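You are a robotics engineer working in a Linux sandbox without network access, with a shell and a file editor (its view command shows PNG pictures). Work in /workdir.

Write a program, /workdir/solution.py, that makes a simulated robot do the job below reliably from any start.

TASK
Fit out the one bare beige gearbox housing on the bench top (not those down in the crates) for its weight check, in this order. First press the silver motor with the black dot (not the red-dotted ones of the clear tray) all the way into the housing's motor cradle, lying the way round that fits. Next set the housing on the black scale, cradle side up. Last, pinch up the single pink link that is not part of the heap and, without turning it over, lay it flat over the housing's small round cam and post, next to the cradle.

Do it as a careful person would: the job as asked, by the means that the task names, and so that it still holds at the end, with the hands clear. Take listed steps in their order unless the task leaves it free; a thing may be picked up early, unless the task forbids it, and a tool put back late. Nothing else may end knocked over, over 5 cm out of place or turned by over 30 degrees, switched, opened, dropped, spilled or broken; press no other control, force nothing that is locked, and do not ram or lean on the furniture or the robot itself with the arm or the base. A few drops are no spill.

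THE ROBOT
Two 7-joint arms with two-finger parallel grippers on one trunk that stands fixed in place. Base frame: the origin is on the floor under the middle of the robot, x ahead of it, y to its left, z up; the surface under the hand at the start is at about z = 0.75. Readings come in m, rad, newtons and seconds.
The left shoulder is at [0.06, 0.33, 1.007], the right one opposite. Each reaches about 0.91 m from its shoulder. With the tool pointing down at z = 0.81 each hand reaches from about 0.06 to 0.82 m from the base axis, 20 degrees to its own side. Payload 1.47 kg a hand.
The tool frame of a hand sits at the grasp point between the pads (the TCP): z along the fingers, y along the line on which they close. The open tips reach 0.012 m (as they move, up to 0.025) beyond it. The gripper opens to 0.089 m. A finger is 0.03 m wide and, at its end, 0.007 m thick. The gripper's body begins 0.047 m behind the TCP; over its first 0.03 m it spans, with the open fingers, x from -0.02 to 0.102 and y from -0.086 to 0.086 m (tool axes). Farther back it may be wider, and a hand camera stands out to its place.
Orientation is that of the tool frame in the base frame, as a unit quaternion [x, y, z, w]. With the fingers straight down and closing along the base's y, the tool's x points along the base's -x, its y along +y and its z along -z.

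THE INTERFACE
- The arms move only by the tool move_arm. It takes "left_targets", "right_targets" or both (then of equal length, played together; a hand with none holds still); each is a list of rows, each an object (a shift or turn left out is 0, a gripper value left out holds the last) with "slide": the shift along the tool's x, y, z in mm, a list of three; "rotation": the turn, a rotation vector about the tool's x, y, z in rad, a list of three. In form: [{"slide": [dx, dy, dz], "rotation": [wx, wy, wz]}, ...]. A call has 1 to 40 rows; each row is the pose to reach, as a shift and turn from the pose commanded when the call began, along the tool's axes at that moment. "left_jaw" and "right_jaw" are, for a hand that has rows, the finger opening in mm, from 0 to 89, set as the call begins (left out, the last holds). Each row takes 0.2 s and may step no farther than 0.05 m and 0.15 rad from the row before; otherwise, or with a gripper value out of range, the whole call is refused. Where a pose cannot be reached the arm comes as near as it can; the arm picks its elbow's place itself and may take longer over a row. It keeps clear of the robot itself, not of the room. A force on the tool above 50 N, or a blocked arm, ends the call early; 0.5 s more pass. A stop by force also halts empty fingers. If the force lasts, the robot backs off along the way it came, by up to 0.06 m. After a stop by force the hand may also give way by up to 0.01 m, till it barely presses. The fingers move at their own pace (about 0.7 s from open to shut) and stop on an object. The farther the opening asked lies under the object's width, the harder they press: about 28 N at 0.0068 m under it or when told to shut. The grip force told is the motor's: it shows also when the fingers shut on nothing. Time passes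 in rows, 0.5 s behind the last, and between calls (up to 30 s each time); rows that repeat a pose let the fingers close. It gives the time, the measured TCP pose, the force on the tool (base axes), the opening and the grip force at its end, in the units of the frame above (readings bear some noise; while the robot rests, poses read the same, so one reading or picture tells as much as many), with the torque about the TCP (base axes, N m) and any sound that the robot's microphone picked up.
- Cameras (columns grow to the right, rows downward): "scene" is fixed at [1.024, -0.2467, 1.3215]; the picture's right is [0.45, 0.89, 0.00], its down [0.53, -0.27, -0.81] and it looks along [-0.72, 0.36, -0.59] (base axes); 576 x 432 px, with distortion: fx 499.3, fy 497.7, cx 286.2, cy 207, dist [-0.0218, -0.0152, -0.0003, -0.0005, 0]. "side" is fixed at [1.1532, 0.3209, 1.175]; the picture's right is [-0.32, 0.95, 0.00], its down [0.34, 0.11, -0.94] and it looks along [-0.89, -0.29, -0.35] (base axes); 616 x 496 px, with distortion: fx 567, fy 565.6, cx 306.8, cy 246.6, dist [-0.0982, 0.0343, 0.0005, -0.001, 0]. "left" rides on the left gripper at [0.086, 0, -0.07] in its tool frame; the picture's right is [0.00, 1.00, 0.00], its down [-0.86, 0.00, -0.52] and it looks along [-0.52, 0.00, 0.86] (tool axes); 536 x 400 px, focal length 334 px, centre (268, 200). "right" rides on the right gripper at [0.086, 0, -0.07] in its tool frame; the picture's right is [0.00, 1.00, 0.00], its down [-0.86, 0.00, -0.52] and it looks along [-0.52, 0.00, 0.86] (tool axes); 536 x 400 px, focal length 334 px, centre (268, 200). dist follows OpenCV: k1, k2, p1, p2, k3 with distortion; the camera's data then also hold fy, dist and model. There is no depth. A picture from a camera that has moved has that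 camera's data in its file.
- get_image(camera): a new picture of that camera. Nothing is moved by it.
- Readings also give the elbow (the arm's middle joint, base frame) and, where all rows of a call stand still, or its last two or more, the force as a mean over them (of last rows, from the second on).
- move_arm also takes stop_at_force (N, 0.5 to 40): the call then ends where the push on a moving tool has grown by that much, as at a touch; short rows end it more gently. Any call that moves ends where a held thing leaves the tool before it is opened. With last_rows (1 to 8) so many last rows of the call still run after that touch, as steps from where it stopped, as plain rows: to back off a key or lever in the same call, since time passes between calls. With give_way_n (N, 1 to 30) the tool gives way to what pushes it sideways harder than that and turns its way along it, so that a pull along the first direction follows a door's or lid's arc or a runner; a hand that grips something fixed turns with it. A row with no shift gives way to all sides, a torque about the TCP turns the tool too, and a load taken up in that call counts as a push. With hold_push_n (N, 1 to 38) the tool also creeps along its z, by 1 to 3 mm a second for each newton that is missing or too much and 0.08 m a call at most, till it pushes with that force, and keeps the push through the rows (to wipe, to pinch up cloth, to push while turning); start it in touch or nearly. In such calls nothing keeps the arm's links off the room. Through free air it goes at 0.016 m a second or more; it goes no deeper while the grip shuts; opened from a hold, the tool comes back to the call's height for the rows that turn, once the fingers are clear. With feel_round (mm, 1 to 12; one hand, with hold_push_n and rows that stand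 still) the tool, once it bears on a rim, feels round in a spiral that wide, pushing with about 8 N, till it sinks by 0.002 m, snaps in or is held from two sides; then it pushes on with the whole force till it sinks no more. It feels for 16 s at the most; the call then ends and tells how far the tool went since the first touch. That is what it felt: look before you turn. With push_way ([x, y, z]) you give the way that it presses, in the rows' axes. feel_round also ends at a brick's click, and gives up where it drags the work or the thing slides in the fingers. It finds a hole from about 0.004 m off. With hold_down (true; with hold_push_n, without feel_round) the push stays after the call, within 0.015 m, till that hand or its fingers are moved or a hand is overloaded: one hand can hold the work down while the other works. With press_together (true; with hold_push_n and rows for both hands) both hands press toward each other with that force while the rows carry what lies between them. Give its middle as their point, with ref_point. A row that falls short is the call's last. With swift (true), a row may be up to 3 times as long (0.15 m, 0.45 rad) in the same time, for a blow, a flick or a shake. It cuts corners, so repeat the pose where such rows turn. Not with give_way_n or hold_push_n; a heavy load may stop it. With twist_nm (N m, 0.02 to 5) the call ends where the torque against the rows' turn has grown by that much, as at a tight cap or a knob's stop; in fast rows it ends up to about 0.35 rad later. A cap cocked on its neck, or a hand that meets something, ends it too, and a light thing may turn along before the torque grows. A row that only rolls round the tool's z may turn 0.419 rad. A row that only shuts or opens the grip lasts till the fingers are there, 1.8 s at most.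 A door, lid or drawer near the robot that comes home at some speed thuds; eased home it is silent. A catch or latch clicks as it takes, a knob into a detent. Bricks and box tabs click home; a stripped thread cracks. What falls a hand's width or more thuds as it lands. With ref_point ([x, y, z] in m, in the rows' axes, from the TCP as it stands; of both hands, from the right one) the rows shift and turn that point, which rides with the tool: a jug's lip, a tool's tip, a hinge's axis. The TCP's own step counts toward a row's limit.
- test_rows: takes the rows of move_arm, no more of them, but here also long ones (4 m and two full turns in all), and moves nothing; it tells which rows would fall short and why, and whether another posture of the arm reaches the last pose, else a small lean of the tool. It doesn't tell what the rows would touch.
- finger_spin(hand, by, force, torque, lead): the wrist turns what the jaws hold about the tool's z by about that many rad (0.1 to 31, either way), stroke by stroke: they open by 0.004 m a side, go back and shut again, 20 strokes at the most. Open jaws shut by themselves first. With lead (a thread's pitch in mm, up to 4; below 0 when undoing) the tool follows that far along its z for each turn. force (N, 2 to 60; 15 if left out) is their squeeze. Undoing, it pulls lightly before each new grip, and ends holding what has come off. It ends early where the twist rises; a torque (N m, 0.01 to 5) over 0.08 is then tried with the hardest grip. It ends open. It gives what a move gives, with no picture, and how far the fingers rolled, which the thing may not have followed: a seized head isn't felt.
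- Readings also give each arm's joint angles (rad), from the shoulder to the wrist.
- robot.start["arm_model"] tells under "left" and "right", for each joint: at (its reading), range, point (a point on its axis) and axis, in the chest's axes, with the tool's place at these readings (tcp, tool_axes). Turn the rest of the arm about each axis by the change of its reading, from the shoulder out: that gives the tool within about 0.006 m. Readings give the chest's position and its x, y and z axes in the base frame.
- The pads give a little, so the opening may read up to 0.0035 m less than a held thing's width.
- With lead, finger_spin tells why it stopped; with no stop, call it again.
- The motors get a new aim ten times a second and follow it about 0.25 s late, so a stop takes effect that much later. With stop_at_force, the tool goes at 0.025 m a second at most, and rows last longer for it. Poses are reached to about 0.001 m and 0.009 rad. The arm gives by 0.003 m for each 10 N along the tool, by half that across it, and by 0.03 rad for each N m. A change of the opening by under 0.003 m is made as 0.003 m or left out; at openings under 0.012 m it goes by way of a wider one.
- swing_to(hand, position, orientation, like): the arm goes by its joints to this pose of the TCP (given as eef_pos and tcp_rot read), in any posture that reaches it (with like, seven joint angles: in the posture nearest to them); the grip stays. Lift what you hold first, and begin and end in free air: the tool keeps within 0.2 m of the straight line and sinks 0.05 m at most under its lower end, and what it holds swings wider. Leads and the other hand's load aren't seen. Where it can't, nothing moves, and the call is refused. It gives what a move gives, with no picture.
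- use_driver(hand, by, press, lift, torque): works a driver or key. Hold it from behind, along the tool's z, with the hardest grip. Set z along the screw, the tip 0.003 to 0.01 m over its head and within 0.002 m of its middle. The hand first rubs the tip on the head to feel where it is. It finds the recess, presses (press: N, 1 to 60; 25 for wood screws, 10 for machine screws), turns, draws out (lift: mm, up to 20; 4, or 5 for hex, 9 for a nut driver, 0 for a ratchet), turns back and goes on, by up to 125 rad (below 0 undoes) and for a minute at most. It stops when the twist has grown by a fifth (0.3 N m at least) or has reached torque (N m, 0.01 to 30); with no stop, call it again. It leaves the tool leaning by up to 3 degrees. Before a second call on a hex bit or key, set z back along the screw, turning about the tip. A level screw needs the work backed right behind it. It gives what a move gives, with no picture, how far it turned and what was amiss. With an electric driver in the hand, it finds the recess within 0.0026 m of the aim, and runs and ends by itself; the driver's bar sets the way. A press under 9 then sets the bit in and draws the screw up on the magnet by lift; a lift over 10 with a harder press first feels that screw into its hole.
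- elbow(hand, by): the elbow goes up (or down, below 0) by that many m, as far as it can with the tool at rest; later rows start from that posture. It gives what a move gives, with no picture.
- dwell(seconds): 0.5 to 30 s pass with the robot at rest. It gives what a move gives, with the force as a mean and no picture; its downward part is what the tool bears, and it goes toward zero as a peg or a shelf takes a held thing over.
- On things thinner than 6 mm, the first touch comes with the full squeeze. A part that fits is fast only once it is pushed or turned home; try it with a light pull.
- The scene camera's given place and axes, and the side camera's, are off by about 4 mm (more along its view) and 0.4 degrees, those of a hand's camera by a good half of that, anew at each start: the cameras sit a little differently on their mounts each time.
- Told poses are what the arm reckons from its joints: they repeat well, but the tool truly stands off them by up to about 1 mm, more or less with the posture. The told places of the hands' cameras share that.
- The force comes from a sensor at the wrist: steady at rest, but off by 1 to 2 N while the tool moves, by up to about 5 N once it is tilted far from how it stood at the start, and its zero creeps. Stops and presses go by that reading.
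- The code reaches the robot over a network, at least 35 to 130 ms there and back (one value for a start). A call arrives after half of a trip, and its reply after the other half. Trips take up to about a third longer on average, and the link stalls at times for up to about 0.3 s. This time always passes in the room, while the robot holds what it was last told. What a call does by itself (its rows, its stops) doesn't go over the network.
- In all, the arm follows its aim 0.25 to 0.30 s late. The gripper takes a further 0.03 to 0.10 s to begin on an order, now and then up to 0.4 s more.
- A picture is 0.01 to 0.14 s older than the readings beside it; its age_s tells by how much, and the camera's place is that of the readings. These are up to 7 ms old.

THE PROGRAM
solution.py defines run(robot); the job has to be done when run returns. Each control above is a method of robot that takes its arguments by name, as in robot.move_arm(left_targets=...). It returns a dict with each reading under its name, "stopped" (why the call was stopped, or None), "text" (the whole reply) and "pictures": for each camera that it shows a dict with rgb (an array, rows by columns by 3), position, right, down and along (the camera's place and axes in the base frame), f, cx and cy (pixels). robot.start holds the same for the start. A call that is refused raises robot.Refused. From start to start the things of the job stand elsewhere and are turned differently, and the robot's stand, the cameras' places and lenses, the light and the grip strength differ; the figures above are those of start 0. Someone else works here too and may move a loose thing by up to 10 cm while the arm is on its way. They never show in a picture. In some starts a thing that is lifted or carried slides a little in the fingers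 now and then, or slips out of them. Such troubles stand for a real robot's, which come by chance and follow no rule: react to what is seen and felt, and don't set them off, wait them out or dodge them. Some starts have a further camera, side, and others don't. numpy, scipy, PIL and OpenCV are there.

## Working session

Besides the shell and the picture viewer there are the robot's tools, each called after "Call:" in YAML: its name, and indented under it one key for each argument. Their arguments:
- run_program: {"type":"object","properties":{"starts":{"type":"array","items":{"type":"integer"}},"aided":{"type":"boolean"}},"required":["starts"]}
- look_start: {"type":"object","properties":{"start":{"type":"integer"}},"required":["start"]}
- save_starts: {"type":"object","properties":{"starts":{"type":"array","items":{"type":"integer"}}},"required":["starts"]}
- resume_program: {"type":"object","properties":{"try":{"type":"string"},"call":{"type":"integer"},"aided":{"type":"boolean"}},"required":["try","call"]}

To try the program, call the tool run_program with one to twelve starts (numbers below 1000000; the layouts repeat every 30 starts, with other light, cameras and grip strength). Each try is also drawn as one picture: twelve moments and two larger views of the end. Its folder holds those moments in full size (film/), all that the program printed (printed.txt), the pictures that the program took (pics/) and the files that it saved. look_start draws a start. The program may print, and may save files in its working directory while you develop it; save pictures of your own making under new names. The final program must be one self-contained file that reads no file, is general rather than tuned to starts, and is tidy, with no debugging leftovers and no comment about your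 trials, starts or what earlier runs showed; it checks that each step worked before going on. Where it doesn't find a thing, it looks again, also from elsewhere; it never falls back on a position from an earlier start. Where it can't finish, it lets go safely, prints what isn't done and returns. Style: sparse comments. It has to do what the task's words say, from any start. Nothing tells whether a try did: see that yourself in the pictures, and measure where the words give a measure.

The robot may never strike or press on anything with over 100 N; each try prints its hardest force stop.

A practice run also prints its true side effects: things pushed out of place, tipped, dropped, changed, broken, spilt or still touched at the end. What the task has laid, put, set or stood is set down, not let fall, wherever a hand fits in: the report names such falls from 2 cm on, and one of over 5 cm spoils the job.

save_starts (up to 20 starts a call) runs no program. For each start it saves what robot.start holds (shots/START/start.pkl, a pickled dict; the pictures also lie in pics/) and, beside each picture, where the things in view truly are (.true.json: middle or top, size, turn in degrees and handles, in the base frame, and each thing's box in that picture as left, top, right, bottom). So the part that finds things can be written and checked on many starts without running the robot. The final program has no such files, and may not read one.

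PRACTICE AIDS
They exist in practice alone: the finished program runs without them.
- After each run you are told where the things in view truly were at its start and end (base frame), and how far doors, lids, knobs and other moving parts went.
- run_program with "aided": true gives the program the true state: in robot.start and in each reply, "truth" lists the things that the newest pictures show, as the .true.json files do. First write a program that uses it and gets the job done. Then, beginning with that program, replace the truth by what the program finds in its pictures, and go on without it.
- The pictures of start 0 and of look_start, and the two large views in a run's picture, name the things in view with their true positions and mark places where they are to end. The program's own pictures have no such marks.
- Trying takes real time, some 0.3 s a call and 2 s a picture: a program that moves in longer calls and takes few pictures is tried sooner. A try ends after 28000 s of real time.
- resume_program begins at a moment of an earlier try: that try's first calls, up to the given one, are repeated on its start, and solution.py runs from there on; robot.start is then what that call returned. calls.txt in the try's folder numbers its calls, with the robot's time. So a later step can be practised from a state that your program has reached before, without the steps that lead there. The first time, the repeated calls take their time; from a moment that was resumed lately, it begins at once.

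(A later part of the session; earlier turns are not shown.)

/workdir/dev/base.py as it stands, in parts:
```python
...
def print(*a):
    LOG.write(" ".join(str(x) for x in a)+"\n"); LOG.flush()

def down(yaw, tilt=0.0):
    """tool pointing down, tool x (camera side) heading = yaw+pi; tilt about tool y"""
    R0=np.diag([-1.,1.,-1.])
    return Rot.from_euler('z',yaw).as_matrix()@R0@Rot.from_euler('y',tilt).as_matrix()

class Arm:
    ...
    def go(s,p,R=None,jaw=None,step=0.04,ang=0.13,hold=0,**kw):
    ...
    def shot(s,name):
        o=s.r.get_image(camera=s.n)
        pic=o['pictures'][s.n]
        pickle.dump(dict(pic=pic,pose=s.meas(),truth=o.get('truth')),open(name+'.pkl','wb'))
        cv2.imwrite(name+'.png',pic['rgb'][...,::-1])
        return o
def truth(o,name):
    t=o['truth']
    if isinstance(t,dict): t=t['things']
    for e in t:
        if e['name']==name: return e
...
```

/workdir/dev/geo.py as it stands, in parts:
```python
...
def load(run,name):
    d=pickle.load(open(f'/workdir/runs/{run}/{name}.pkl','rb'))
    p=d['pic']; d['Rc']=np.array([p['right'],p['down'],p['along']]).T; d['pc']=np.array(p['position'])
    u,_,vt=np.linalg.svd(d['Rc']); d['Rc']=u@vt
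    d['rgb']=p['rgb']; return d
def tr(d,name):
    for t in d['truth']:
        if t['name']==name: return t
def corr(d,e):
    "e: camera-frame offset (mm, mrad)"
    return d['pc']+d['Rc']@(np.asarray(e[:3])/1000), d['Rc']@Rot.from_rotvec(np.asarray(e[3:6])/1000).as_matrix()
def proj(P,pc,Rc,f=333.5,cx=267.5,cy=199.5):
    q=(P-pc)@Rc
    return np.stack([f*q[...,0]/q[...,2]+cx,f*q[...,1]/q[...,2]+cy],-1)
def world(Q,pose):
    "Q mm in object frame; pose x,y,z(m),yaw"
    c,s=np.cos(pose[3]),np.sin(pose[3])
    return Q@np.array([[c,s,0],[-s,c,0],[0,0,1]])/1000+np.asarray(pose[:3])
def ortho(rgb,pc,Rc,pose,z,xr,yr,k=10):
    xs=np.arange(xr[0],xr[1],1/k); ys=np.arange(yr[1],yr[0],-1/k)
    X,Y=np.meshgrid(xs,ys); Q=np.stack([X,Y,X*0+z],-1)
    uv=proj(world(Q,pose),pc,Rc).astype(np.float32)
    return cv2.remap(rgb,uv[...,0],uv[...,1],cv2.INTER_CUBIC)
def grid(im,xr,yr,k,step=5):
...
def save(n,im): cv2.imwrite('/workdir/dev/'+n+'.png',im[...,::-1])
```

View /workdir/dev/a.png

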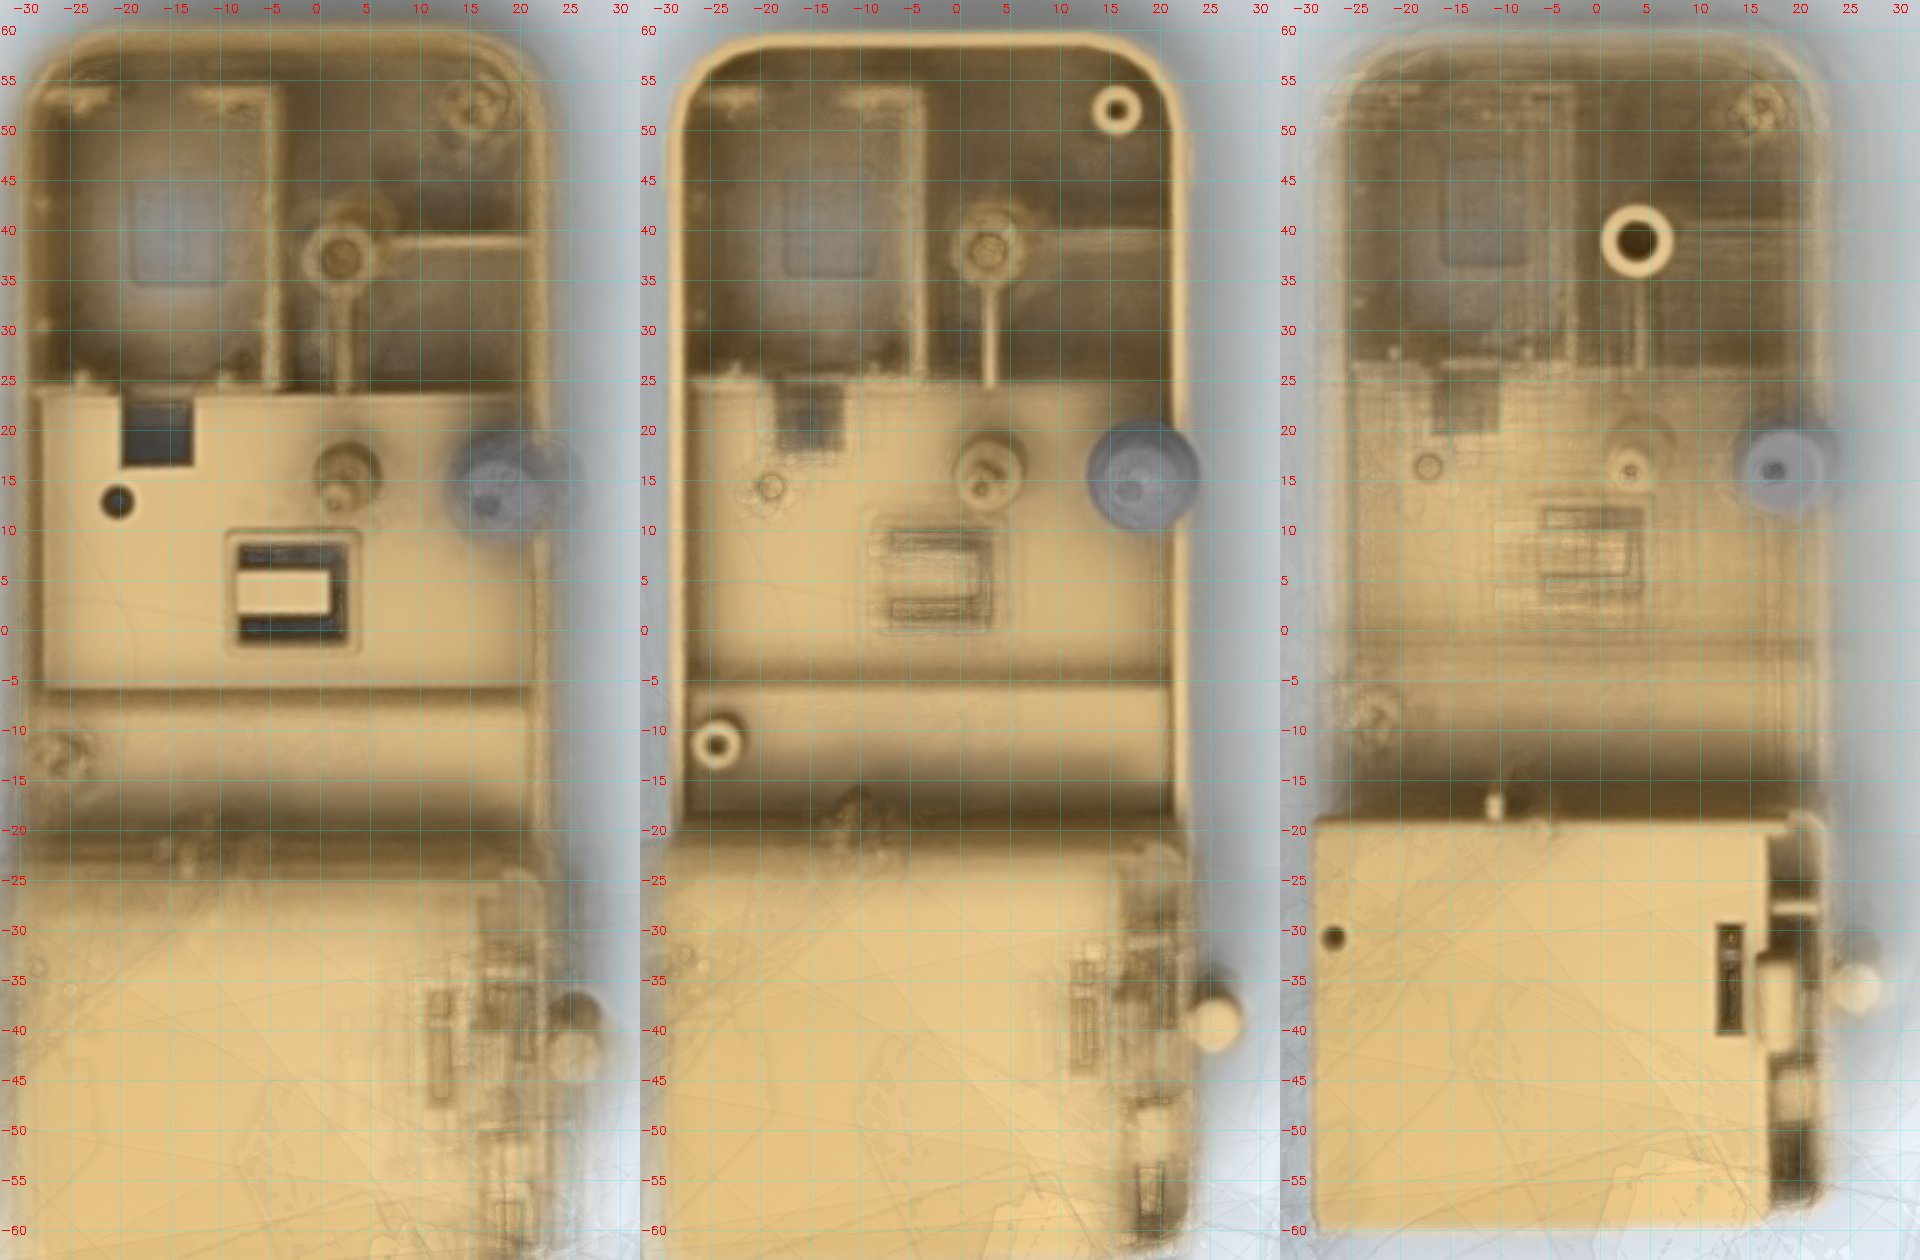

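```bash
cd /workdir/dev; cat > t3.py <<'E'
from geo import *
from scipy.ndimage import map_coordinates, gaussian_filter
from scipy.optimize import minimize
V=pickle.load(open('ba.pkl','rb'))
for v in V:
    v['f']=gaussian_filter(v['rgb'].astype(float),(0.4,0.4,0))
    v['L']=np.log(v['f'].mean(2)+15); v['C']=(v['f'][...,0]-v['f'][...,2])/(v['f'].sum(2)+30)*3
def score(Q,n,ch='L',h=0.25):
    s=[]
    for v in V:
        a=proj(world(Q+n*h,v['pose']),*v['cam']); b=proj(world(Q-n*h,v['pose']),*v['cam'])
        ok=(a[:,0]>2)&(a[:,0]<533)&(a[:,1]>2)&(a[:,1]<397)
        g=(map_coordinates(v[ch],a.T[::-1],order=1)-map_coordinates(v[ch],b.T[::-1],order=1))*ok
        s.append(g)
    return np.array(s)
def line(name,ax,c,lo,hi,z,pol,ch='L',fixz=False):
    t=np.linspace(lo,hi,14)
    def f(p,sl=0):
        Q=np.zeros((14,3)); Q[:,ax]=p[0]+(p[2]*(t-t.mean())/100 if len(p)>2 else 0); Q[:,1-ax]=t; Q[:,2]=p[1]; n=np.zeros(3); n[ax]=1
        s=score(Q,n,ch)
        return -np.sqrt((s.mean(1)*pol).clip(0)+0.01).mean() if pol else -np.abs(s.mean(1)).mean()
    best=min(((f([c+a,z+b]),c+a,z+b) for a in np.arange(-.6,.61,.2) for b in ([0] if fixz else np.arange(-1.2,1.21,.3))))
    if fixz:
        r=minimize(lambda p:f([p[0],z]),best[1:2],method='Nelder-Mead'); x=[r.x[0],z]
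    else:
        x0=np.r_[best[1:],0] if hi-lo>20 else np.array(best[1:])
        r=minimize(f,x0,method='Nelder-Mead',options=dict(initial_simplex=np.vstack([x0,x0+0.2*np.eye(len(x0))]),xatol=0.01)); x=r.x
    print(name,'xy'[ax],np.round(x,2),'%.2f'%-r.fun)
def circ(name,c,r,z,pol,ch='L',a0=0,a1=360):
    a=np.radians(np.linspace(a0,a1,32,endpoint=False)); u=np.stack([np.cos(a),np.sin(a),0*a],-1)
    def f(p):
        s=score(np.array([p[0],p[1],p[3]])+u*p[2],u,ch)
        return -(s*pol).mean() if pol else -np.abs(s).mean()
    x0=np.array([*c,r,z])
    r=minimize(f,x0,method='Nelder-Mead',options=dict(initial_simplex=np.vstack([x0,x0+0.25*np.eye(4)]),xatol=0.01,fatol=1e-5))
    print(name,np.round(r.x,2),'%.2f'%-r.fun)
if __name__=='__main__':
    line('rim in L',0,-27.6,-15,48,13.4,-1); line('rim in R',0,21.1,23,48,13.4,1); line('rim in T',1,58.4,-18,12,13.4,1)
    line('rim out L',0,-29,-15,48,13.4,1,'C'); line('rim out R',0,22.5,23,48,13.4,-1,'C'); line('rim out T',1,59.8,-18,12,13.4,-1,'C')
    line('rim out L',0,-29,-15,48,13.4,0); line('rim out R',0,22.5,23,48,13.4,0); line('rim out T',1,59.8,-18,12,13.4,0)
    line('box front',1,-19,-26,15,19,-1); line('box back',1,-60,-26,14,19,1,'C'); line('box L',0,-28.6,-57,-22,19,1,'C'); line('box R',0,16.8,-31,-22,19,-1)
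    line('slot',0,11.8,-40,-30,19,-1);line('slot',0,14.4,-40,-30,19,1)
    line('pin L',0,-19.8,17,22,8.7,-1);line('pin R',0,-12.6,17,22,8.7,1);line('pin B',1,16.4,-19,-13.5,8.7,-1)
    line('deck T',1,23.7,6,14,8.7,-1); line('deck B',1,-5.8,-20,15,8.7,1); line('step',1,-5.7,-20,15,12,-1)
    line('tong T',1,6.1,-7.5,0.5,8.7,-1);line('tong B',1,1.6,-7.5,0.5,8.7,1);line('tong R',0,1.1,2.2,5.5,8.7,-1)
    line('frm T',1,8.7,-7.5,2,9,1);line('frm B',1,-1.5,-7.5,2,9,-1);line('frm R',0,2.8,-1,8,9,1)
    line('win L',0,-20.5,35,43,1.2,-1,'C');line('win R',0,-11.5,35,43,1.2,1,'C');line('win B',1,33.5,-19,-13,1.2,-1,'C');line('win T',1,44.3,-19,-13,1.2,1,'C')
    line('crw L',0,-5.2,27,50,11,1);line('crw R',0,-3.9,27,50,11,-1)
    line('cre B',1,53.2,-8.5,-6,11,1);line('cre T',1,54.3,-11,-5,11,-1);line('cre T',1,54.3,-26,-21.5,11,-1)
    line('crf T',1,24.8,-8.5,-6,11,-1);line('crf B',1,23.8,-12,-5,11,1)
    line('rib L',0,2.5,26,34,12.5,1);line('rib R',0,3.5,26,34,12.5,-1); line('rib2 B',1,38.4,9,19,7.5,1);line('rib2 T',1,39.4,9,19,7.5,-1)
    circ('A in',[3.67,38.92],2,18.7,1);circ('A out',[3.67,38.92],3.6,18.7,-1)
    circ('B in',[15.63,52],1.1,13.7,1);circ('B out',[15.63,52],2.5,13.7,-1)
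    circ('F in',[-24.2,-11.2],1.1,13.7,1);circ('F out',[-24.2,-11.2],2.5,13.7,-1)
    circ('E',[-20.2,12.9],1.6,8.7,1);circ('G',[-26.6,-30.7],1.2,18.8,1)
    circ('C in',[2.75,15.5],0.8,17.3,1);circ('C out',[2.75,15.5],2,17.3,-1);circ('C sh',[2.75,15.5],3.3,13.5,0);circ('C foot',[2.75,15.5],3.3,8.7,0)
    circ('D in',[17.3,15.5],1.1,17.5,1);circ('D top',[18.3,15.5],4.4,17.5,-1);circ('D fl',[18.3,15.5],5.5,13.7,1,'C');circ('knob',[25.5,-38.5],2.6,15,-1,'C')
    ims=[];xr,yr=(-31,0),(12,62)
    for z in (1.2,9.5,10.3,11.1):
        A=np.array([ortho(v['rgb'],*v['cam'],v['pose'],z,xr,yr,16) for v in V]).astype(float)
        ims.append(grid((A.mean(0)*1.4).clip(0,255).astype(np.uint8),xr,yr,16))
    r1=np.hstack(ims); ims=[];xr,yr=(-4,27),(6,25)
    for z in (13.2,14.0,17.0,17.6):
        A=np.array([ortho(v['rgb'],*v['cam'],v['pose'],z,xr,yr,16) for v in V]).astype(float)
        ims.append(grid((A.mean(0)*1.3).clip(0,255).astype(np.uint8),xr,yr,16))
    save('a',np.vstack([r1,np.hstack(ims)]))
E
time python3 t3.py
```

```text
rim in L x [-27.77  12.57  -0.07] 0.62
rim in R x [21.08 12.72 -0.39] 0.70
rim in T y [58.35 12.72  0.55] 0.67
rim out L x [-29.48  12.4   -0.36] 0.40
rim out R x [22.93 12.29 -0.2 ] 0.40
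rim out T y [60.25 12.14  0.56] 0.42
rim out L x [-27.78  12.57  -0.1 ] 0.38
rim out R x [22.49 12.61 -1.64] 0.11
rim out T y [59.79 12.66  0.25] 0.16
box front y [-18.4   20.13   0.57] 0.57
box back y [-60.58  17.92   1.62] 0.30
box L x [-28.9   18.51  -0.35] 0.35
box R x [16.92 18.59] 0.63
slot x [12.1  18.38] 0.79
slot x [13.94 18.61] 0.76
pin L x [-19.79   8.57] 0.76
pin R x [-12.73   8.81] 0.77
pin B y [16.46  8.8 ] 0.79
deck T y [23.72  8.87] 0.66
deck B y [-5.48  9.28  0.43] 0.49
step y [-6.61 11.49  0.29] 0.49
tong T y [6.17 8.77] 0.79
tong B y [1.57 9.01] 0.90
tong R x [1.03 8.89] 0.81
frm T y [8.93 9.65] 0.80
frm B y [-0.9   8.39] 0.69
frm R x [2.83 9.83] 0.72
win L x [-21.31  -0.28] 0.45
win R x [-11.43  -0.17] 0.42
win B y [32.96 -0.37] 0.44
win T y [44.83 -0.3 ] 0.44
crw L x [-5.27 10.83 -0.04] 0.55
crw R x [-3.97 10.84 -1.09] 0.69
cre B y [52.91 10.63] 0.68
cre T y [54.2  10.77] 0.76
cre T y [54.13 10.83] 0.76
crf T y [24.93 10.66] 0.75
crf B y [23.94 10.77] 0.38
rib L x [ 2.21 12.36] 0.72
rib R x [ 3.48 12.2 ] 0.64
rib2 B y [38.43  9.72] 0.56
rib2 T y [39.56  9.69] 0.69
A in [ 3.67 38.94  1.88 18.8 ] 0.76
A out [ 3.65 38.93  3.67 18.82] 0.41
B in [15.62 51.99  0.85 13.71] 0.72
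B out [15.67 52.01  2.51 13.72] 0.53
F in [-24.17 -11.16   0.88  13.84] 0.51
F out [-24.23 -11.18   2.37  13.74] 0.29
E [-20.22  12.87   1.41   8.79] 0.75
G [-26.6  -30.66   0.74  18.62] 0.48
C in [ 2.75 15.46  0.66 17.23] 0.82
C out [ 2.74 15.45  1.94 17.18] 0.22
C sh [ 2.74 15.45  3.31 13.03] 0.17
C foot [ 2.76 15.45  3.45  8.94] 0.22
D in [17.28 15.49  1.09 17.55] 0.56
D top [18.26 15.51  4.05 16.75] 0.18
D fl [18.38 15.53  5.55 13.4 ] 0.11
knob [ 25.42 -38.41   2.87  14.03] 0.09
real	0m19.427s
user	0m18.205s
sys	0m2.403s
```

View /workdir/dev/a.png

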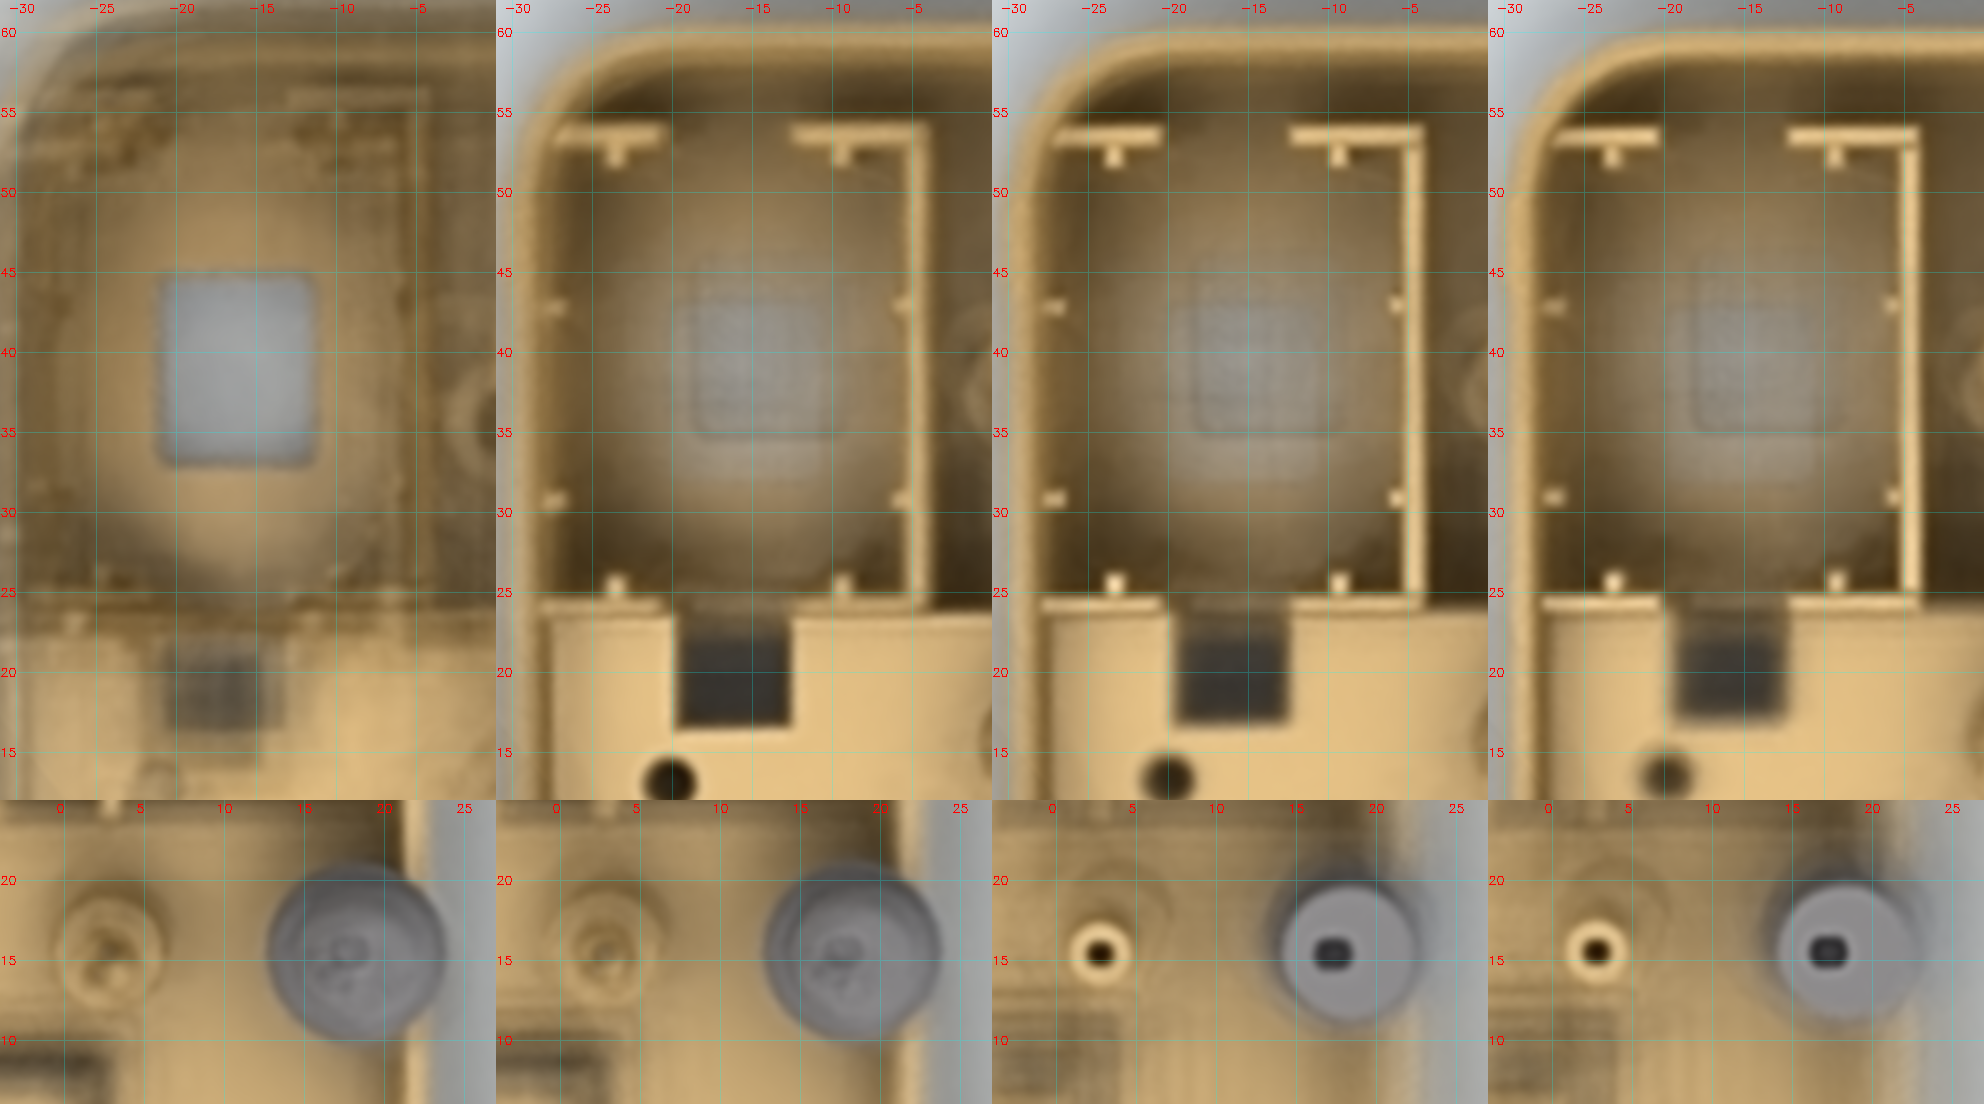

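```bash
cd /workdir/dev; cat > t4.py <<'E'
from geo import *
from scipy.ndimage import map_coordinates, gaussian_filter
from scipy.optimize import minimize
E={'006_start0':[1.13,0.88,1.24,2.01,0.09,2.27],'006_start13':[-0.56,-2.07,0.25,4.48,-0.13,0.02],'006_start21':[-0.75,-0.6,1.35,0.13,-2.41,0]}
rows=[]
for pre,nm,n,z,xr,yr in (('k','crank link',9,2.5,(-17,17),(-13,13)),('m','black-dotted motor',9,15,(-17,17),(-22,22))):
    ims=[]
    for r in E:
        V=[load(r,pre+str(i)) for i in range(n)]
        t=tr(V[-1],nm); pose=t['centre'][:2]+[0.75,np.radians(t['yaw'])]
        A=np.array([ortho(v['rgb'],*corr(v,E[r]),pose,z,xr,yr,16) for v in V]).astype(float)
        ims.append(grid((A.mean(0)*1.2).clip(0,255).astype(np.uint8),xr,yr,16))
    rows.append(np.hstack(ims))
save('a',np.vstack(rows))
ims=[cv2.resize(load('006_start0','fl%d'%a)['rgb'][220:400,178:358],None,fx=3,fy=3,interpolation=cv2.INTER_CUBIC) for a in (0,15,20)]
save('b',(255*(np.hstack(ims)/255.)**0.5).astype(np.uint8))
E
python3 t4.py
```

```text
(no output)
```

View /workdir/dev/a.png

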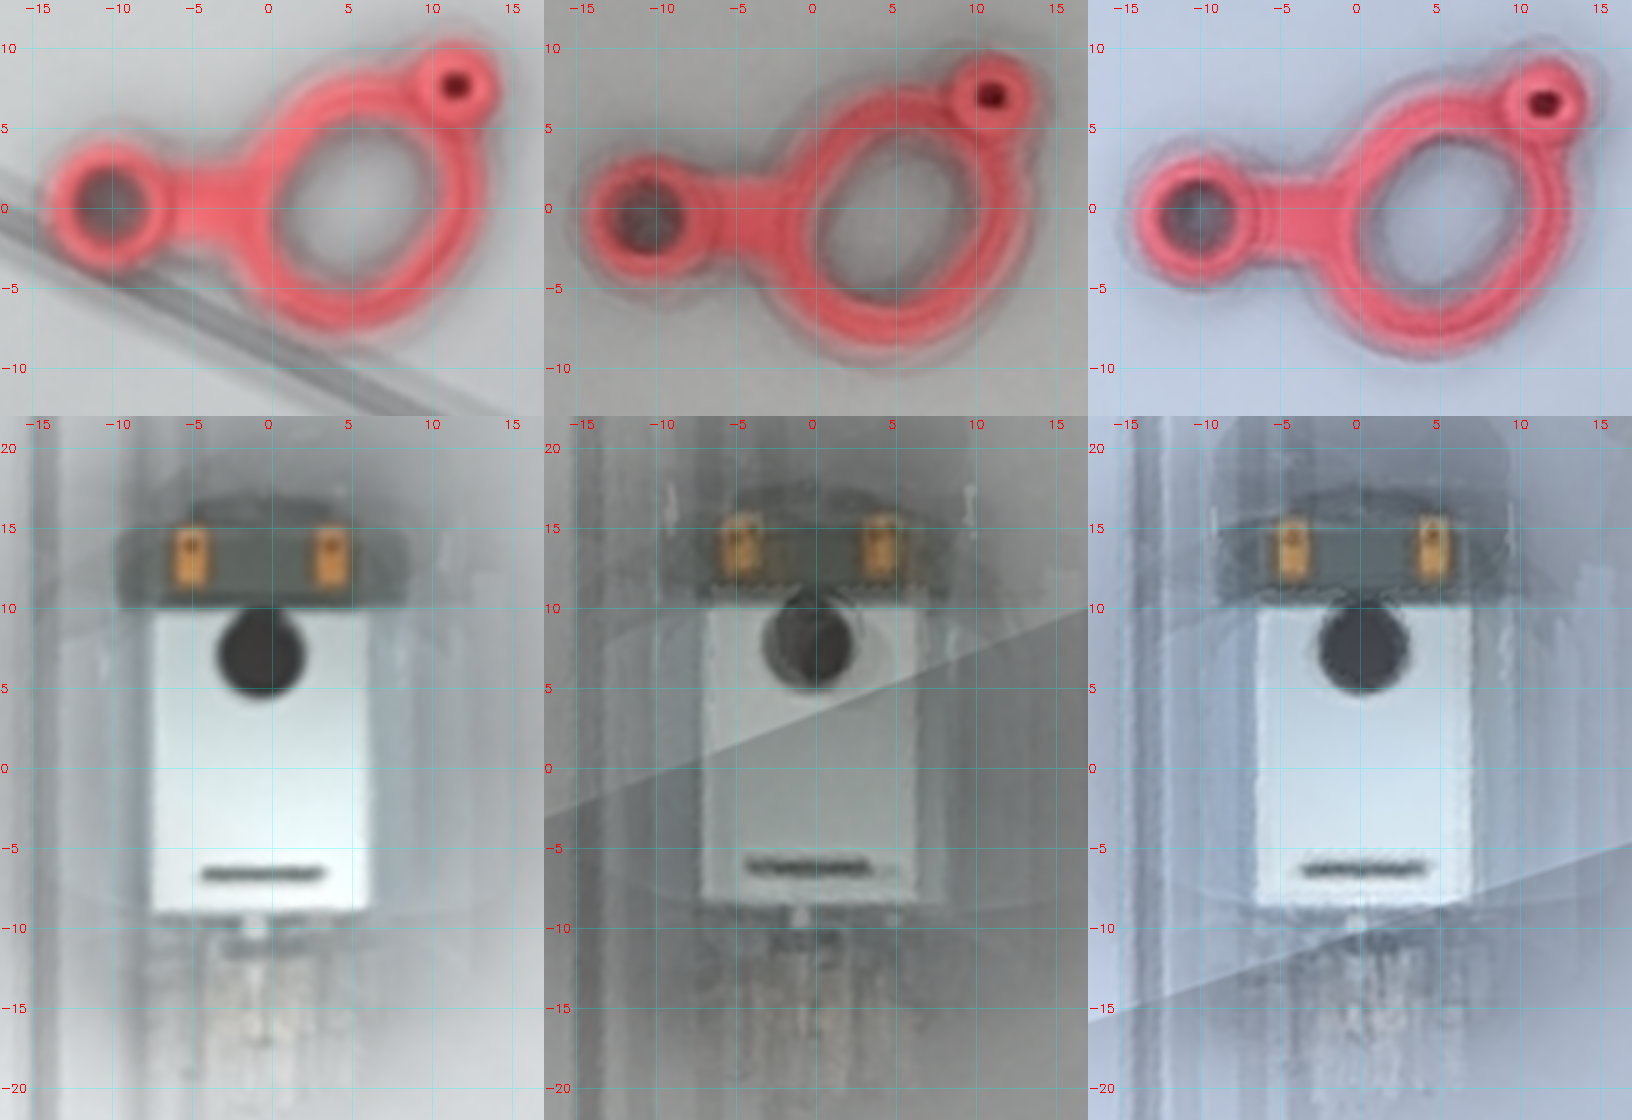

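View /workdir/dev/b.png

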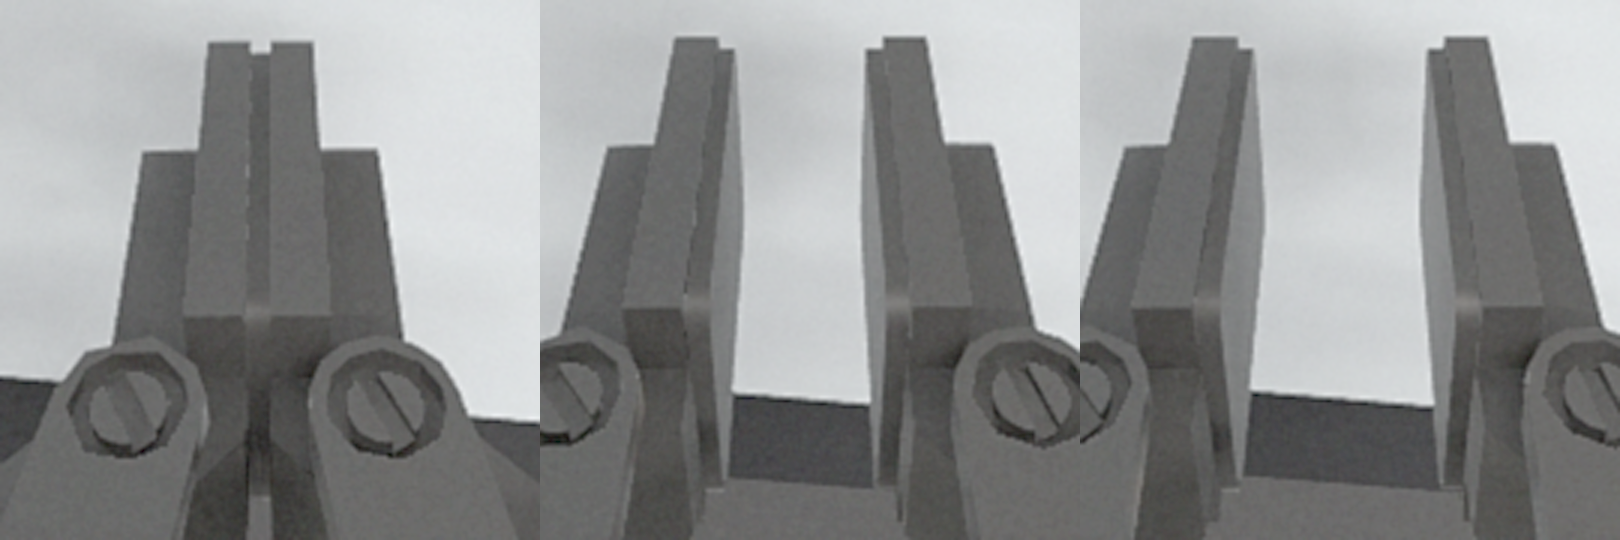

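```bash
cd /workdir; cat dev/base.py > solution.py; cat >> solution.py <<'E'

def run(robot):
    M=truth(robot.start,'black-dotted motor'); K=truth(robot.start,'crank link')
    L=Arm(robot,'left'); A=Arm(robot,'right')
    L.go([0.35,0.4,1.0])
    A.go([0.40,-0.25,0.82],down(-1.0))
    for a in (89,60,40,24,16,0):
        A.go(A.p,jaw=a,hold=4); A.shot('fr%d'%a)
    p=A.p.copy(); rec=[]
    path=[(0,0.15*i,0) for i in range(14)]+[(0,0.15*i,0) for i in range(12,-1,-1)]+[(0.15*i,0,0) for i in range(14)]+[(0,0,-0.3*i) for i in range(14)]+[(0,0,10),(0,0,0),(0,10,0),(0,0,0),(0,-10,0),(0,0,0),(10,0,0),(0,0,0),(0,0,10),(0,0,0)]
    for d in path:
        o=A.go(p+np.array(d)/1000)
        print('FINE',np.round(d,2),np.round((np.array(o['right_eef_pos'])-p)*1000-d,1),o['right_joint angles'])
    for name,jaw,off,dy in (('crank link',22,np.radians(16),0),('black-dotted motor',28,np.pi/2,0)):
        o=A.shot('pre'); 
        t=truth(o,name) or truth(robot.start,name)
        for rep in range(2):
            c=np.array(t['centre']); yaw=(np.radians(t['yaw'])+off)%np.pi-np.pi*(1 if (np.radians(t['yaw'])+off)%np.pi<2.6 else 2)
            A.go([c[0],c[1],0.83],jaw=jaw); A.go([c[0],c[1],0.80],down(yaw)); o=A.shot('pre%d'%rep); t=truth(o,name)
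        if name=='crank link':
            o=A.go([c[0],c[1],0.772],step=0.002,stop_at_force=2); print(o['text'])
            A.go(A.p+[0,0,0.0003]); A.shot('k_down')
        else:
            A.go([c[0],c[1],0.75+0.0252+0.005]); A.shot('m_down')
        o=A.go(A.p,jaw=0,hold=3); print(o['text'])
        A.shot(name[0]+'_shut'); q=A.p.copy()
        A.go(q+[0,0,0.02]); A.shot(name[0]+'_up')
        o=A.go(q-[0,0,0.002],step=0.002,stop_at_force=2)
        A.go(A.p,jaw=jaw,hold=2); A.go(q+[0,0,0.04])
E
```

```text
(no output)
```

Call:
run_program:
  starts: [13]
  aided: true

```text
start 13: the program ran to its end; ended at 104 s after 112 calls; force stops 0; side effects: none; picture: runs/007_start13/film.png
truly, at the start (base frame, m): bare housing middle [0.391, 0.18, 0.761], turned -59.0 degrees; parts scale pan top [0.577, -0.07, 0.768], turned 90.0 degrees; crank link middle [0.333, 0.028, 0.752], turned 97.0 degrees; cam and post top [0.412, 0.176, 0.765], turned -59.0 degrees; parts scale middle [0.595, -0.07, 0.759], turned 90.0 degrees; reject dish middle [0.54, 0.135, 0.762], turned 90.0 degrees; rubber stamp middle [0.65, -0.22, 0.789], turned -180.0 degrees; black-dotted motor middle [0.443, 0.08, 0.757], turned 90.0 degrees; marker pen middle [0.61, 0.13, 0.759], turned 102.0 degrees; ink pad middle [0.575, -0.325, 0.758], turned 90.0 degrees; parts scale tare button middle [0.681, -0.015, 0.769], slid to -0.0 (shut 0.0, open 0.002); toy motor middle [0.725, 0.182, 0.772], turned 92.0 degrees; toy motor middle [0.725, 0.156, 0.772], turned 91.0 degrees; toy motor middle [0.726, 0.132, 0.772], turned 93.0 degrees; toy motor middle [0.727, 0.107, 0.772], turned 92.0 degrees; toy motor middle [0.767, 0.208, 0.772], turned 91.0 degrees
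truly, at the end (base frame, m): bare housing middle [0.391, 0.18, 0.761], turned -59.0 degrees; parts scale pan top [0.577, -0.07, 0.768], turned 90.0 degrees; crank link middle [0.362, 0.041, 0.752], turned 46.0 degrees; cam and post top [0.412, 0.176, 0.765], turned -59.0 degrees; black-dotted motor middle [0.443, 0.08, 0.757], turned 90.0 degrees; reject dish middle [0.54, 0.135, 0.762], turned 90.0 degrees; marker pen middle [0.61, 0.13, 0.759], turned 102.0 degrees; parts scale middle [0.595, -0.07, 0.759], turned 90.0 degrees; parts scale tare button middle [0.681, -0.015, 0.769], slid to -0.0 (shut 0.0, open 0.002); toy motor middle [0.727, 0.107, 0.772], turned 92.0 degrees; toy motor middle [0.726, 0.132, 0.772], turned 93.0 degrees; toy motor middle [0.725, 0.156, 0.772], turned 91.0 degrees; toy motor middle [0.725, 0.182, 0.772], turned 92.0 degrees; piece counter middle [0.75, 0.015, 0.759], turned 90.0 degrees; toy motor middle [0.77, 0.108, 0.772], turned 92.0 degrees; toy motor middle [0.769, 0.133, 0.772], turned 93.0 degrees
truly, parts that move: parts scale tare button slides from 0 (shut) to 2 (open) mm: -0 at the start, -0 to -0 on the way, -0 at the end; contact arm turns from -4 (shut) to 100 (open) degrees: 100 at the start, 100 to 100 on the way, 100 at the end; count key slides from 0 (shut) to 2 (open) mm: -0 at the start, -0 to -0 on the way, -0 at the end; zero key slides from 0 (shut) to 2 (open) mm: -0 at the start, -0 to -0 on the way, -0 at the end
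```

```bash
cd /workdir/runs/007_start13; grep FINE log.txt | cut -c6- | tr -s ' '; grep -E "^right_(opening|grip_force|wrist_force)|stopp" log.txt | head -20; tail -24 log.txt | grep "^right go" | cut -c1-150; python3 -c "
import cv2,numpy as np
ims=[cv2.resize(cv2.imread(n+'.png')[190:330,168:368],None,fx=3,fy=3,interpolation=cv2.INTER_CUBIC) for n in 'k_down c_shut c_up m_down b_shut b_up'.split()]
cv2.imwrite('/workdir/dev/a.png',np.vstack([np.hstack(ims[i*3:i*3+3]) for i in range(2)]))"
```

```text
[0. 0. 0.] [-0.1 -0.5 0.4] [0.944, -0.171, -0.735, 2.66, -0.206, 0.618, -1.756]
[0. 0.15 0. ] [-0.1 -0.7 0.4] [0.944, -0.171, -0.735, 2.66, -0.208, 0.618, -1.756]
[0. 0.3 0. ] [-0.1 -0.8 0.4] [0.944, -0.171, -0.735, 2.66, -0.206, 0.618, -1.756]
[0. 0.45 0. ] [0.3 0.3 0.5] [0.946, -0.169, -0.733, 2.66, -0.204, 0.618, -1.754]
[0. 0.6 0. ] [0.4 0.1 0.5] [0.946, -0.169, -0.733, 2.66, -0.204, 0.618, -1.754]
[0. 0.75 0. ] [ 0.4 -0. 0.5] [0.946, -0.169, -0.733, 2.66, -0.204, 0.618, -1.754]
[0. 0.9 0. ] [ 0.4 -0.2 0.5] [0.946, -0.169, -0.733, 2.66, -0.204, 0.618, -1.754]
[0. 1.05 0. ] [ 0.4 -0.3 0.5] [0.946, -0.169, -0.733, 2.66, -0.204, 0.618, -1.754]
[0. 1.2 0. ] [ 0.4 -0.5 0.5] [0.946, -0.169, -0.733, 2.66, -0.204, 0.618, -1.754]
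[0. 1.35 0. ] [ 0.4 -0.6 0.5] [0.946, -0.169, -0.733, 2.66, -0.204, 0.618, -1.754]
[0. 1.5 0. ] [0.1 0.1 0.4] [0.948, -0.169, -0.731, 2.658, -0.202, 0.618, -1.752]
[0. 1.65 0. ] [ 0.1 -0.1 0.4] [0.948, -0.168, -0.731, 2.658, -0.202, 0.618, -1.752]
[0. 1.8 0. ] [ 0.1 -0.3 0.4] [0.948, -0.169, -0.731, 2.658, -0.202, 0.618, -1.752]
[0. 1.95 0. ] [ 0.1 -0.4 0.4] [0.948, -0.169, -0.731, 2.658, -0.202, 0.618, -1.752]
[0. 1.8 0. ] [ 0.1 -0.3 0.4] [0.948, -0.169, -0.731, 2.658, -0.202, 0.618, -1.752]
[0. 1.65 0. ] [ 0.1 -0.1 0.4] [0.948, -0.169, -0.731, 2.658, -0.202, 0.618, -1.752]
[0. 1.5 0. ] [0.1 0. 0.4] [0.948, -0.169, -0.731, 2.658, -0.202, 0.618, -1.752]
[0. 1.35 0. ] [0.1 0.2 0.4] [0.948, -0.169, -0.731, 2.658, -0.202, 0.618, -1.752]
[0. 1.2 0. ] [ 0. -0.7 0.5] [0.946, -0.169, -0.733, 2.66, -0.204, 0.618, -1.754]
[0. 1.05 0. ] [ 0. -0.5 0.5] [0.946, -0.169, -0.733, 2.66, -0.204, 0.618, -1.754]
[0. 0.9 0. ] [ 0. -0.3 0.5] [0.946, -0.169, -0.733, 2.66, -0.204, 0.618, -1.754]
[0. 0.75 0. ] [ 0. -0.2 0.5] [0.946, -0.169, -0.733, 2.66, -0.204, 0.618, -1.754]
[0. 0.6 0. ] [ 0. -0. 0.5] [0.946, -0.169, -0.733, 2.66, -0.204, 0.618, -1.754]
[0. 0.45 0. ] [0.1 0.1 0.5] [0.946, -0.169, -0.733, 2.66, -0.204, 0.618, -1.754]
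[0. 0.3 0. ] [0. 0.3 0.5] [0.946, -0.169, -0.733, 2.66, -0.204, 0.618, -1.754]
[0. 0.15 0. ] [-0.1 -0.7 0.4] [0.942, -0.171, -0.735, 2.66, -0.206, 0.618, -1.756]
[0. 0. 0.] [-0.1 -0.4 0.4] [0.944, -0.171, -0.735, 2.66, -0.206, 0.618, -1.756]
[0. 0. 0.] [-0.1 -0.5 0.4] [0.944, -0.171, -0.735, 2.66, -0.206, 0.618, -1.756]
[0.15 0. 0. ] [-0.3 -0.5 0.4] [0.944, -0.171, -0.735, 2.66, -0.206, 0.618, -1.756]
[0.3 0. 0. ] [-0.4 -0.5 0.4] [0.944, -0.171, -0.735, 2.66, -0.206, 0.618, -1.756]
[0.45 0. 0. ] [-0.6 -0.5 0.4] [0.944, -0.171, -0.735, 2.66, -0.206, 0.618, -1.756]
[0.6 0. 0. ] [-0.7 -0.5 0.4] [0.944, -0.171, -0.735, 2.66, -0.206, 0.618, -1.756]
[0.75 0. 0. ] [-0.9 -0.5 0.4] [0.944, -0.171, -0.735, 2.66, -0.206, 0.618, -1.756]
[0.9 0. 0. ] [ 0.1 -0.2 0.4] [0.944, -0.168, -0.737, 2.658, -0.202, 0.618, -1.759]
[1.05 0. 0. ] [-0.2 -0.2 0.4] [0.944, -0.168, -0.735, 2.658, -0.202, 0.618, -1.759]
[1.2 0. 0. ] [-0.2 -0.2 0.4] [0.944, -0.168, -0.735, 2.658, -0.202, 0.618, -1.759]
[1.35 0. 0. ] [-0.3 -0.2 0.4] [0.944, -0.168, -0.735, 2.658, -0.202, 0.618, -1.759]
[1.5 0. 0. ] [-0.5 -0.2 0.4] [0.944, -0.168, -0.735, 2.658, -0.202, 0.618, -1.759]
[1.65 0. 0. ] [-0.6 -0.2 0.4] [0.944, -0.168, -0.735, 2.658, -0.202, 0.618, -1.759]
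[1.8 0. 0. ] [-0.8 -0.2 0.4] [0.944, -0.168, -0.735, 2.658, -0.202, 0.618, -1.759]
[1.95 0. 0. ] [ 0.1 -0.5 0.2] [0.946, -0.164, -0.737, 2.655, -0.199, 0.618, -1.763]
[ 0. 0. -0.] [-0.3 -0.3 0.3] [0.942, -0.171, -0.733, 2.662, -0.206, 0.618, -1.756]
[ 0. 0. -0.3] [-0.2 -0.4 0.6] [0.942, -0.171, -0.733, 2.66, -0.206, 0.618, -1.756]
[ 0. 0. -0.6] [-0.1 -0.3 0. ] [0.944, -0.168, -0.735, 2.662, -0.202, 0.614, -1.758]
[ 0. 0. -0.9] [ 0. -0.3 0.5] [0.944, -0.168, -0.735, 2.662, -0.202, 0.614, -1.758]
[ 0. 0. -1.2] [ 0. -0.3 0.8] [0.944, -0.168, -0.735, 2.662, -0.202, 0.614, -1.758]
[ 0. 0. -1.5] [-0.2 -0.4 -0.2] [0.946, -0.162, -0.737, 2.662, -0.201, 0.611, -1.761]
[ 0. 0. -1.8] [-0.1 -0.4 0.2] [0.944, -0.164, -0.735, 2.662, -0.201, 0.611, -1.759]
[ 0. 0. -2.1] [-0.1 -0.4 0.5] [0.944, -0.164, -0.735, 2.662, -0.201, 0.611, -1.759]
[ 0. 0. -2.4] [-0.1 -0.4 0.7] [0.944, -0.164, -0.735, 2.662, -0.201, 0.611, -1.759]
[ 0. 0. -2.7] [ 0. -0.4 0.1] [0.946, -0.159, -0.737, 2.663, -0.197, 0.606, -1.763]
[ 0. 0. -3.] [ 0. -0.4 0.5] [0.946, -0.161, -0.737, 2.663, -0.197, 0.606, -1.763]
[ 0. 0. -3.3] [ 0. -0.4 0.7] [0.946, -0.161, -0.737, 2.663, -0.197, 0.606, -1.763]
[ 0. 0. -3.6] [-0.1 -0.4 0. ] [0.948, -0.155, -0.738, 2.663, -0.194, 0.602, -1.765]
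[ 0. 0. -3.9] [-0.2 -0.4 0.3] [0.948, -0.155, -0.738, 2.663, -0.194, 0.602, -1.765]
[ 0 0 10] [-0.1 -0.8 0.1] [0.929, -0.206, -0.719, 2.653, -0.23, 0.656, -1.737]
[0 0 0] [-1. -0.3 0.1] [0.939, -0.173, -0.73, 2.663, -0.208, 0.62, -1.754]
[ 0 10 0] [-0.1 -0.7 0.3] [0.955, -0.159, -0.716, 2.653, -0.188, 0.616, -1.74]
[0 0 0] [-0.8 -0.2 0.4] [0.934, -0.175, -0.726, 2.665, -0.206, 0.618, -1.754]
[ 0 -10 0] [-0.6 -0.3 0.3] [0.918, -0.182, -0.738, 2.67, -0.22, 0.618, -1.773]
[0 0 0] [-0.7 -0.6 -0.1] [0.932, -0.171, -0.723, 2.663, -0.204, 0.618, -1.758]
[10 0 0] [-0.7 -0.6 0.2] [0.946, -0.133, -0.737, 2.63, -0.162, 0.616, -1.796]
[0 0 0] [-0.3 -0.6 0.7] [0.929, -0.173, -0.719, 2.663, -0.204, 0.618, -1.758]
[ 0 0 10] [-0.3 -1.3 0.2] [0.97, -0.216, -0.763, 2.653, -0.253, 0.661, -1.721]
[0 0 0] [-0.8 -0.5 -0.1] [0.984, -0.18, -0.777, 2.662, -0.225, 0.621, -1.742]
right go [0.333 0.028 0.772] meas [0.3324 0.0281 0.7752] err 0.0033 0.0028 stop stopped in row 15 (right hand): the force on the tool changed by as much as was asked; the commanded pose now lies on the row's line, as far along as the tool got F [-0.3, 0.2, 0.0] open 0.022 pics []
right_wrist_force: [-0.3, 0.2, 0.0]
right_opening: 0.022
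right_grip_force: 0.1
stopped in row 15 (right hand): the force on the tool changed by as much as was asked; the commanded pose now lies on the row's line, as far along as the tool got
right_wrist_force: [-0.3, 0.2, 0.0]
right_opening: 0.022
right_grip_force: 0.1
stopped in row 15 (right hand): the force on the tool changed by as much as was asked; the commanded pose now lies on the row's line, as far along as the tool got
right go [0.3324 0.0281 0.7755] meas [0.3324 0.028  0.7751] err 0.0004 0.0011 stop stopped in row 4 (right hand): the held thing left the tool; the commanded pose is now the measured one F [0.2, 0.4, -0.6] open 0.0 pics []
right_wrist_force: [0.2, 0.4, -0.6]
right_opening: 0.0
right_grip_force: 22.8
stopped in row 4 (right hand): the held thing left the tool; the commanded pose is now the measured one
right_wrist_force: [0.2, 0.4, -0.6]
right_opening: 0.0
right_grip_force: 22.8
stopped in row 4 (right hand): the held thing left the tool; the commanded pose is now the measured one
right go [0.3324 0.028  0.7731] meas [0.3324 0.0284 0.7743] err 0.0013 0.0000 stop stopped in row 12 (right hand): the force on the tool changed by as much as was asked; the commanded pose now lies on the row's line, as far along as the tool got F [0.1, 0.0, 0.0] open 0.0 pics []
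right_wrist_force: [0.1, 0.0, 0.0]
right go [0.443  0.08   0.7782] meas [0.4428 0.0795 0.7799] err 0.0018 0.0028 stop stopped in row 12 (right hand): the force on the tool changed by as
right go [0.4428 0.0795 0.7799] meas [0.4428 0.0796 0.7799] err 0.0001 0.0000 stop None F [0.3, -0.1, -0.4] open 0.028 pics []
right go [0.443  0.08   0.8202] meas [0.4429 0.0799 0.8198] err 0.0004 0.0000 stop None F [0.7, 0.6, -0.1] open 0.028 pics []
```

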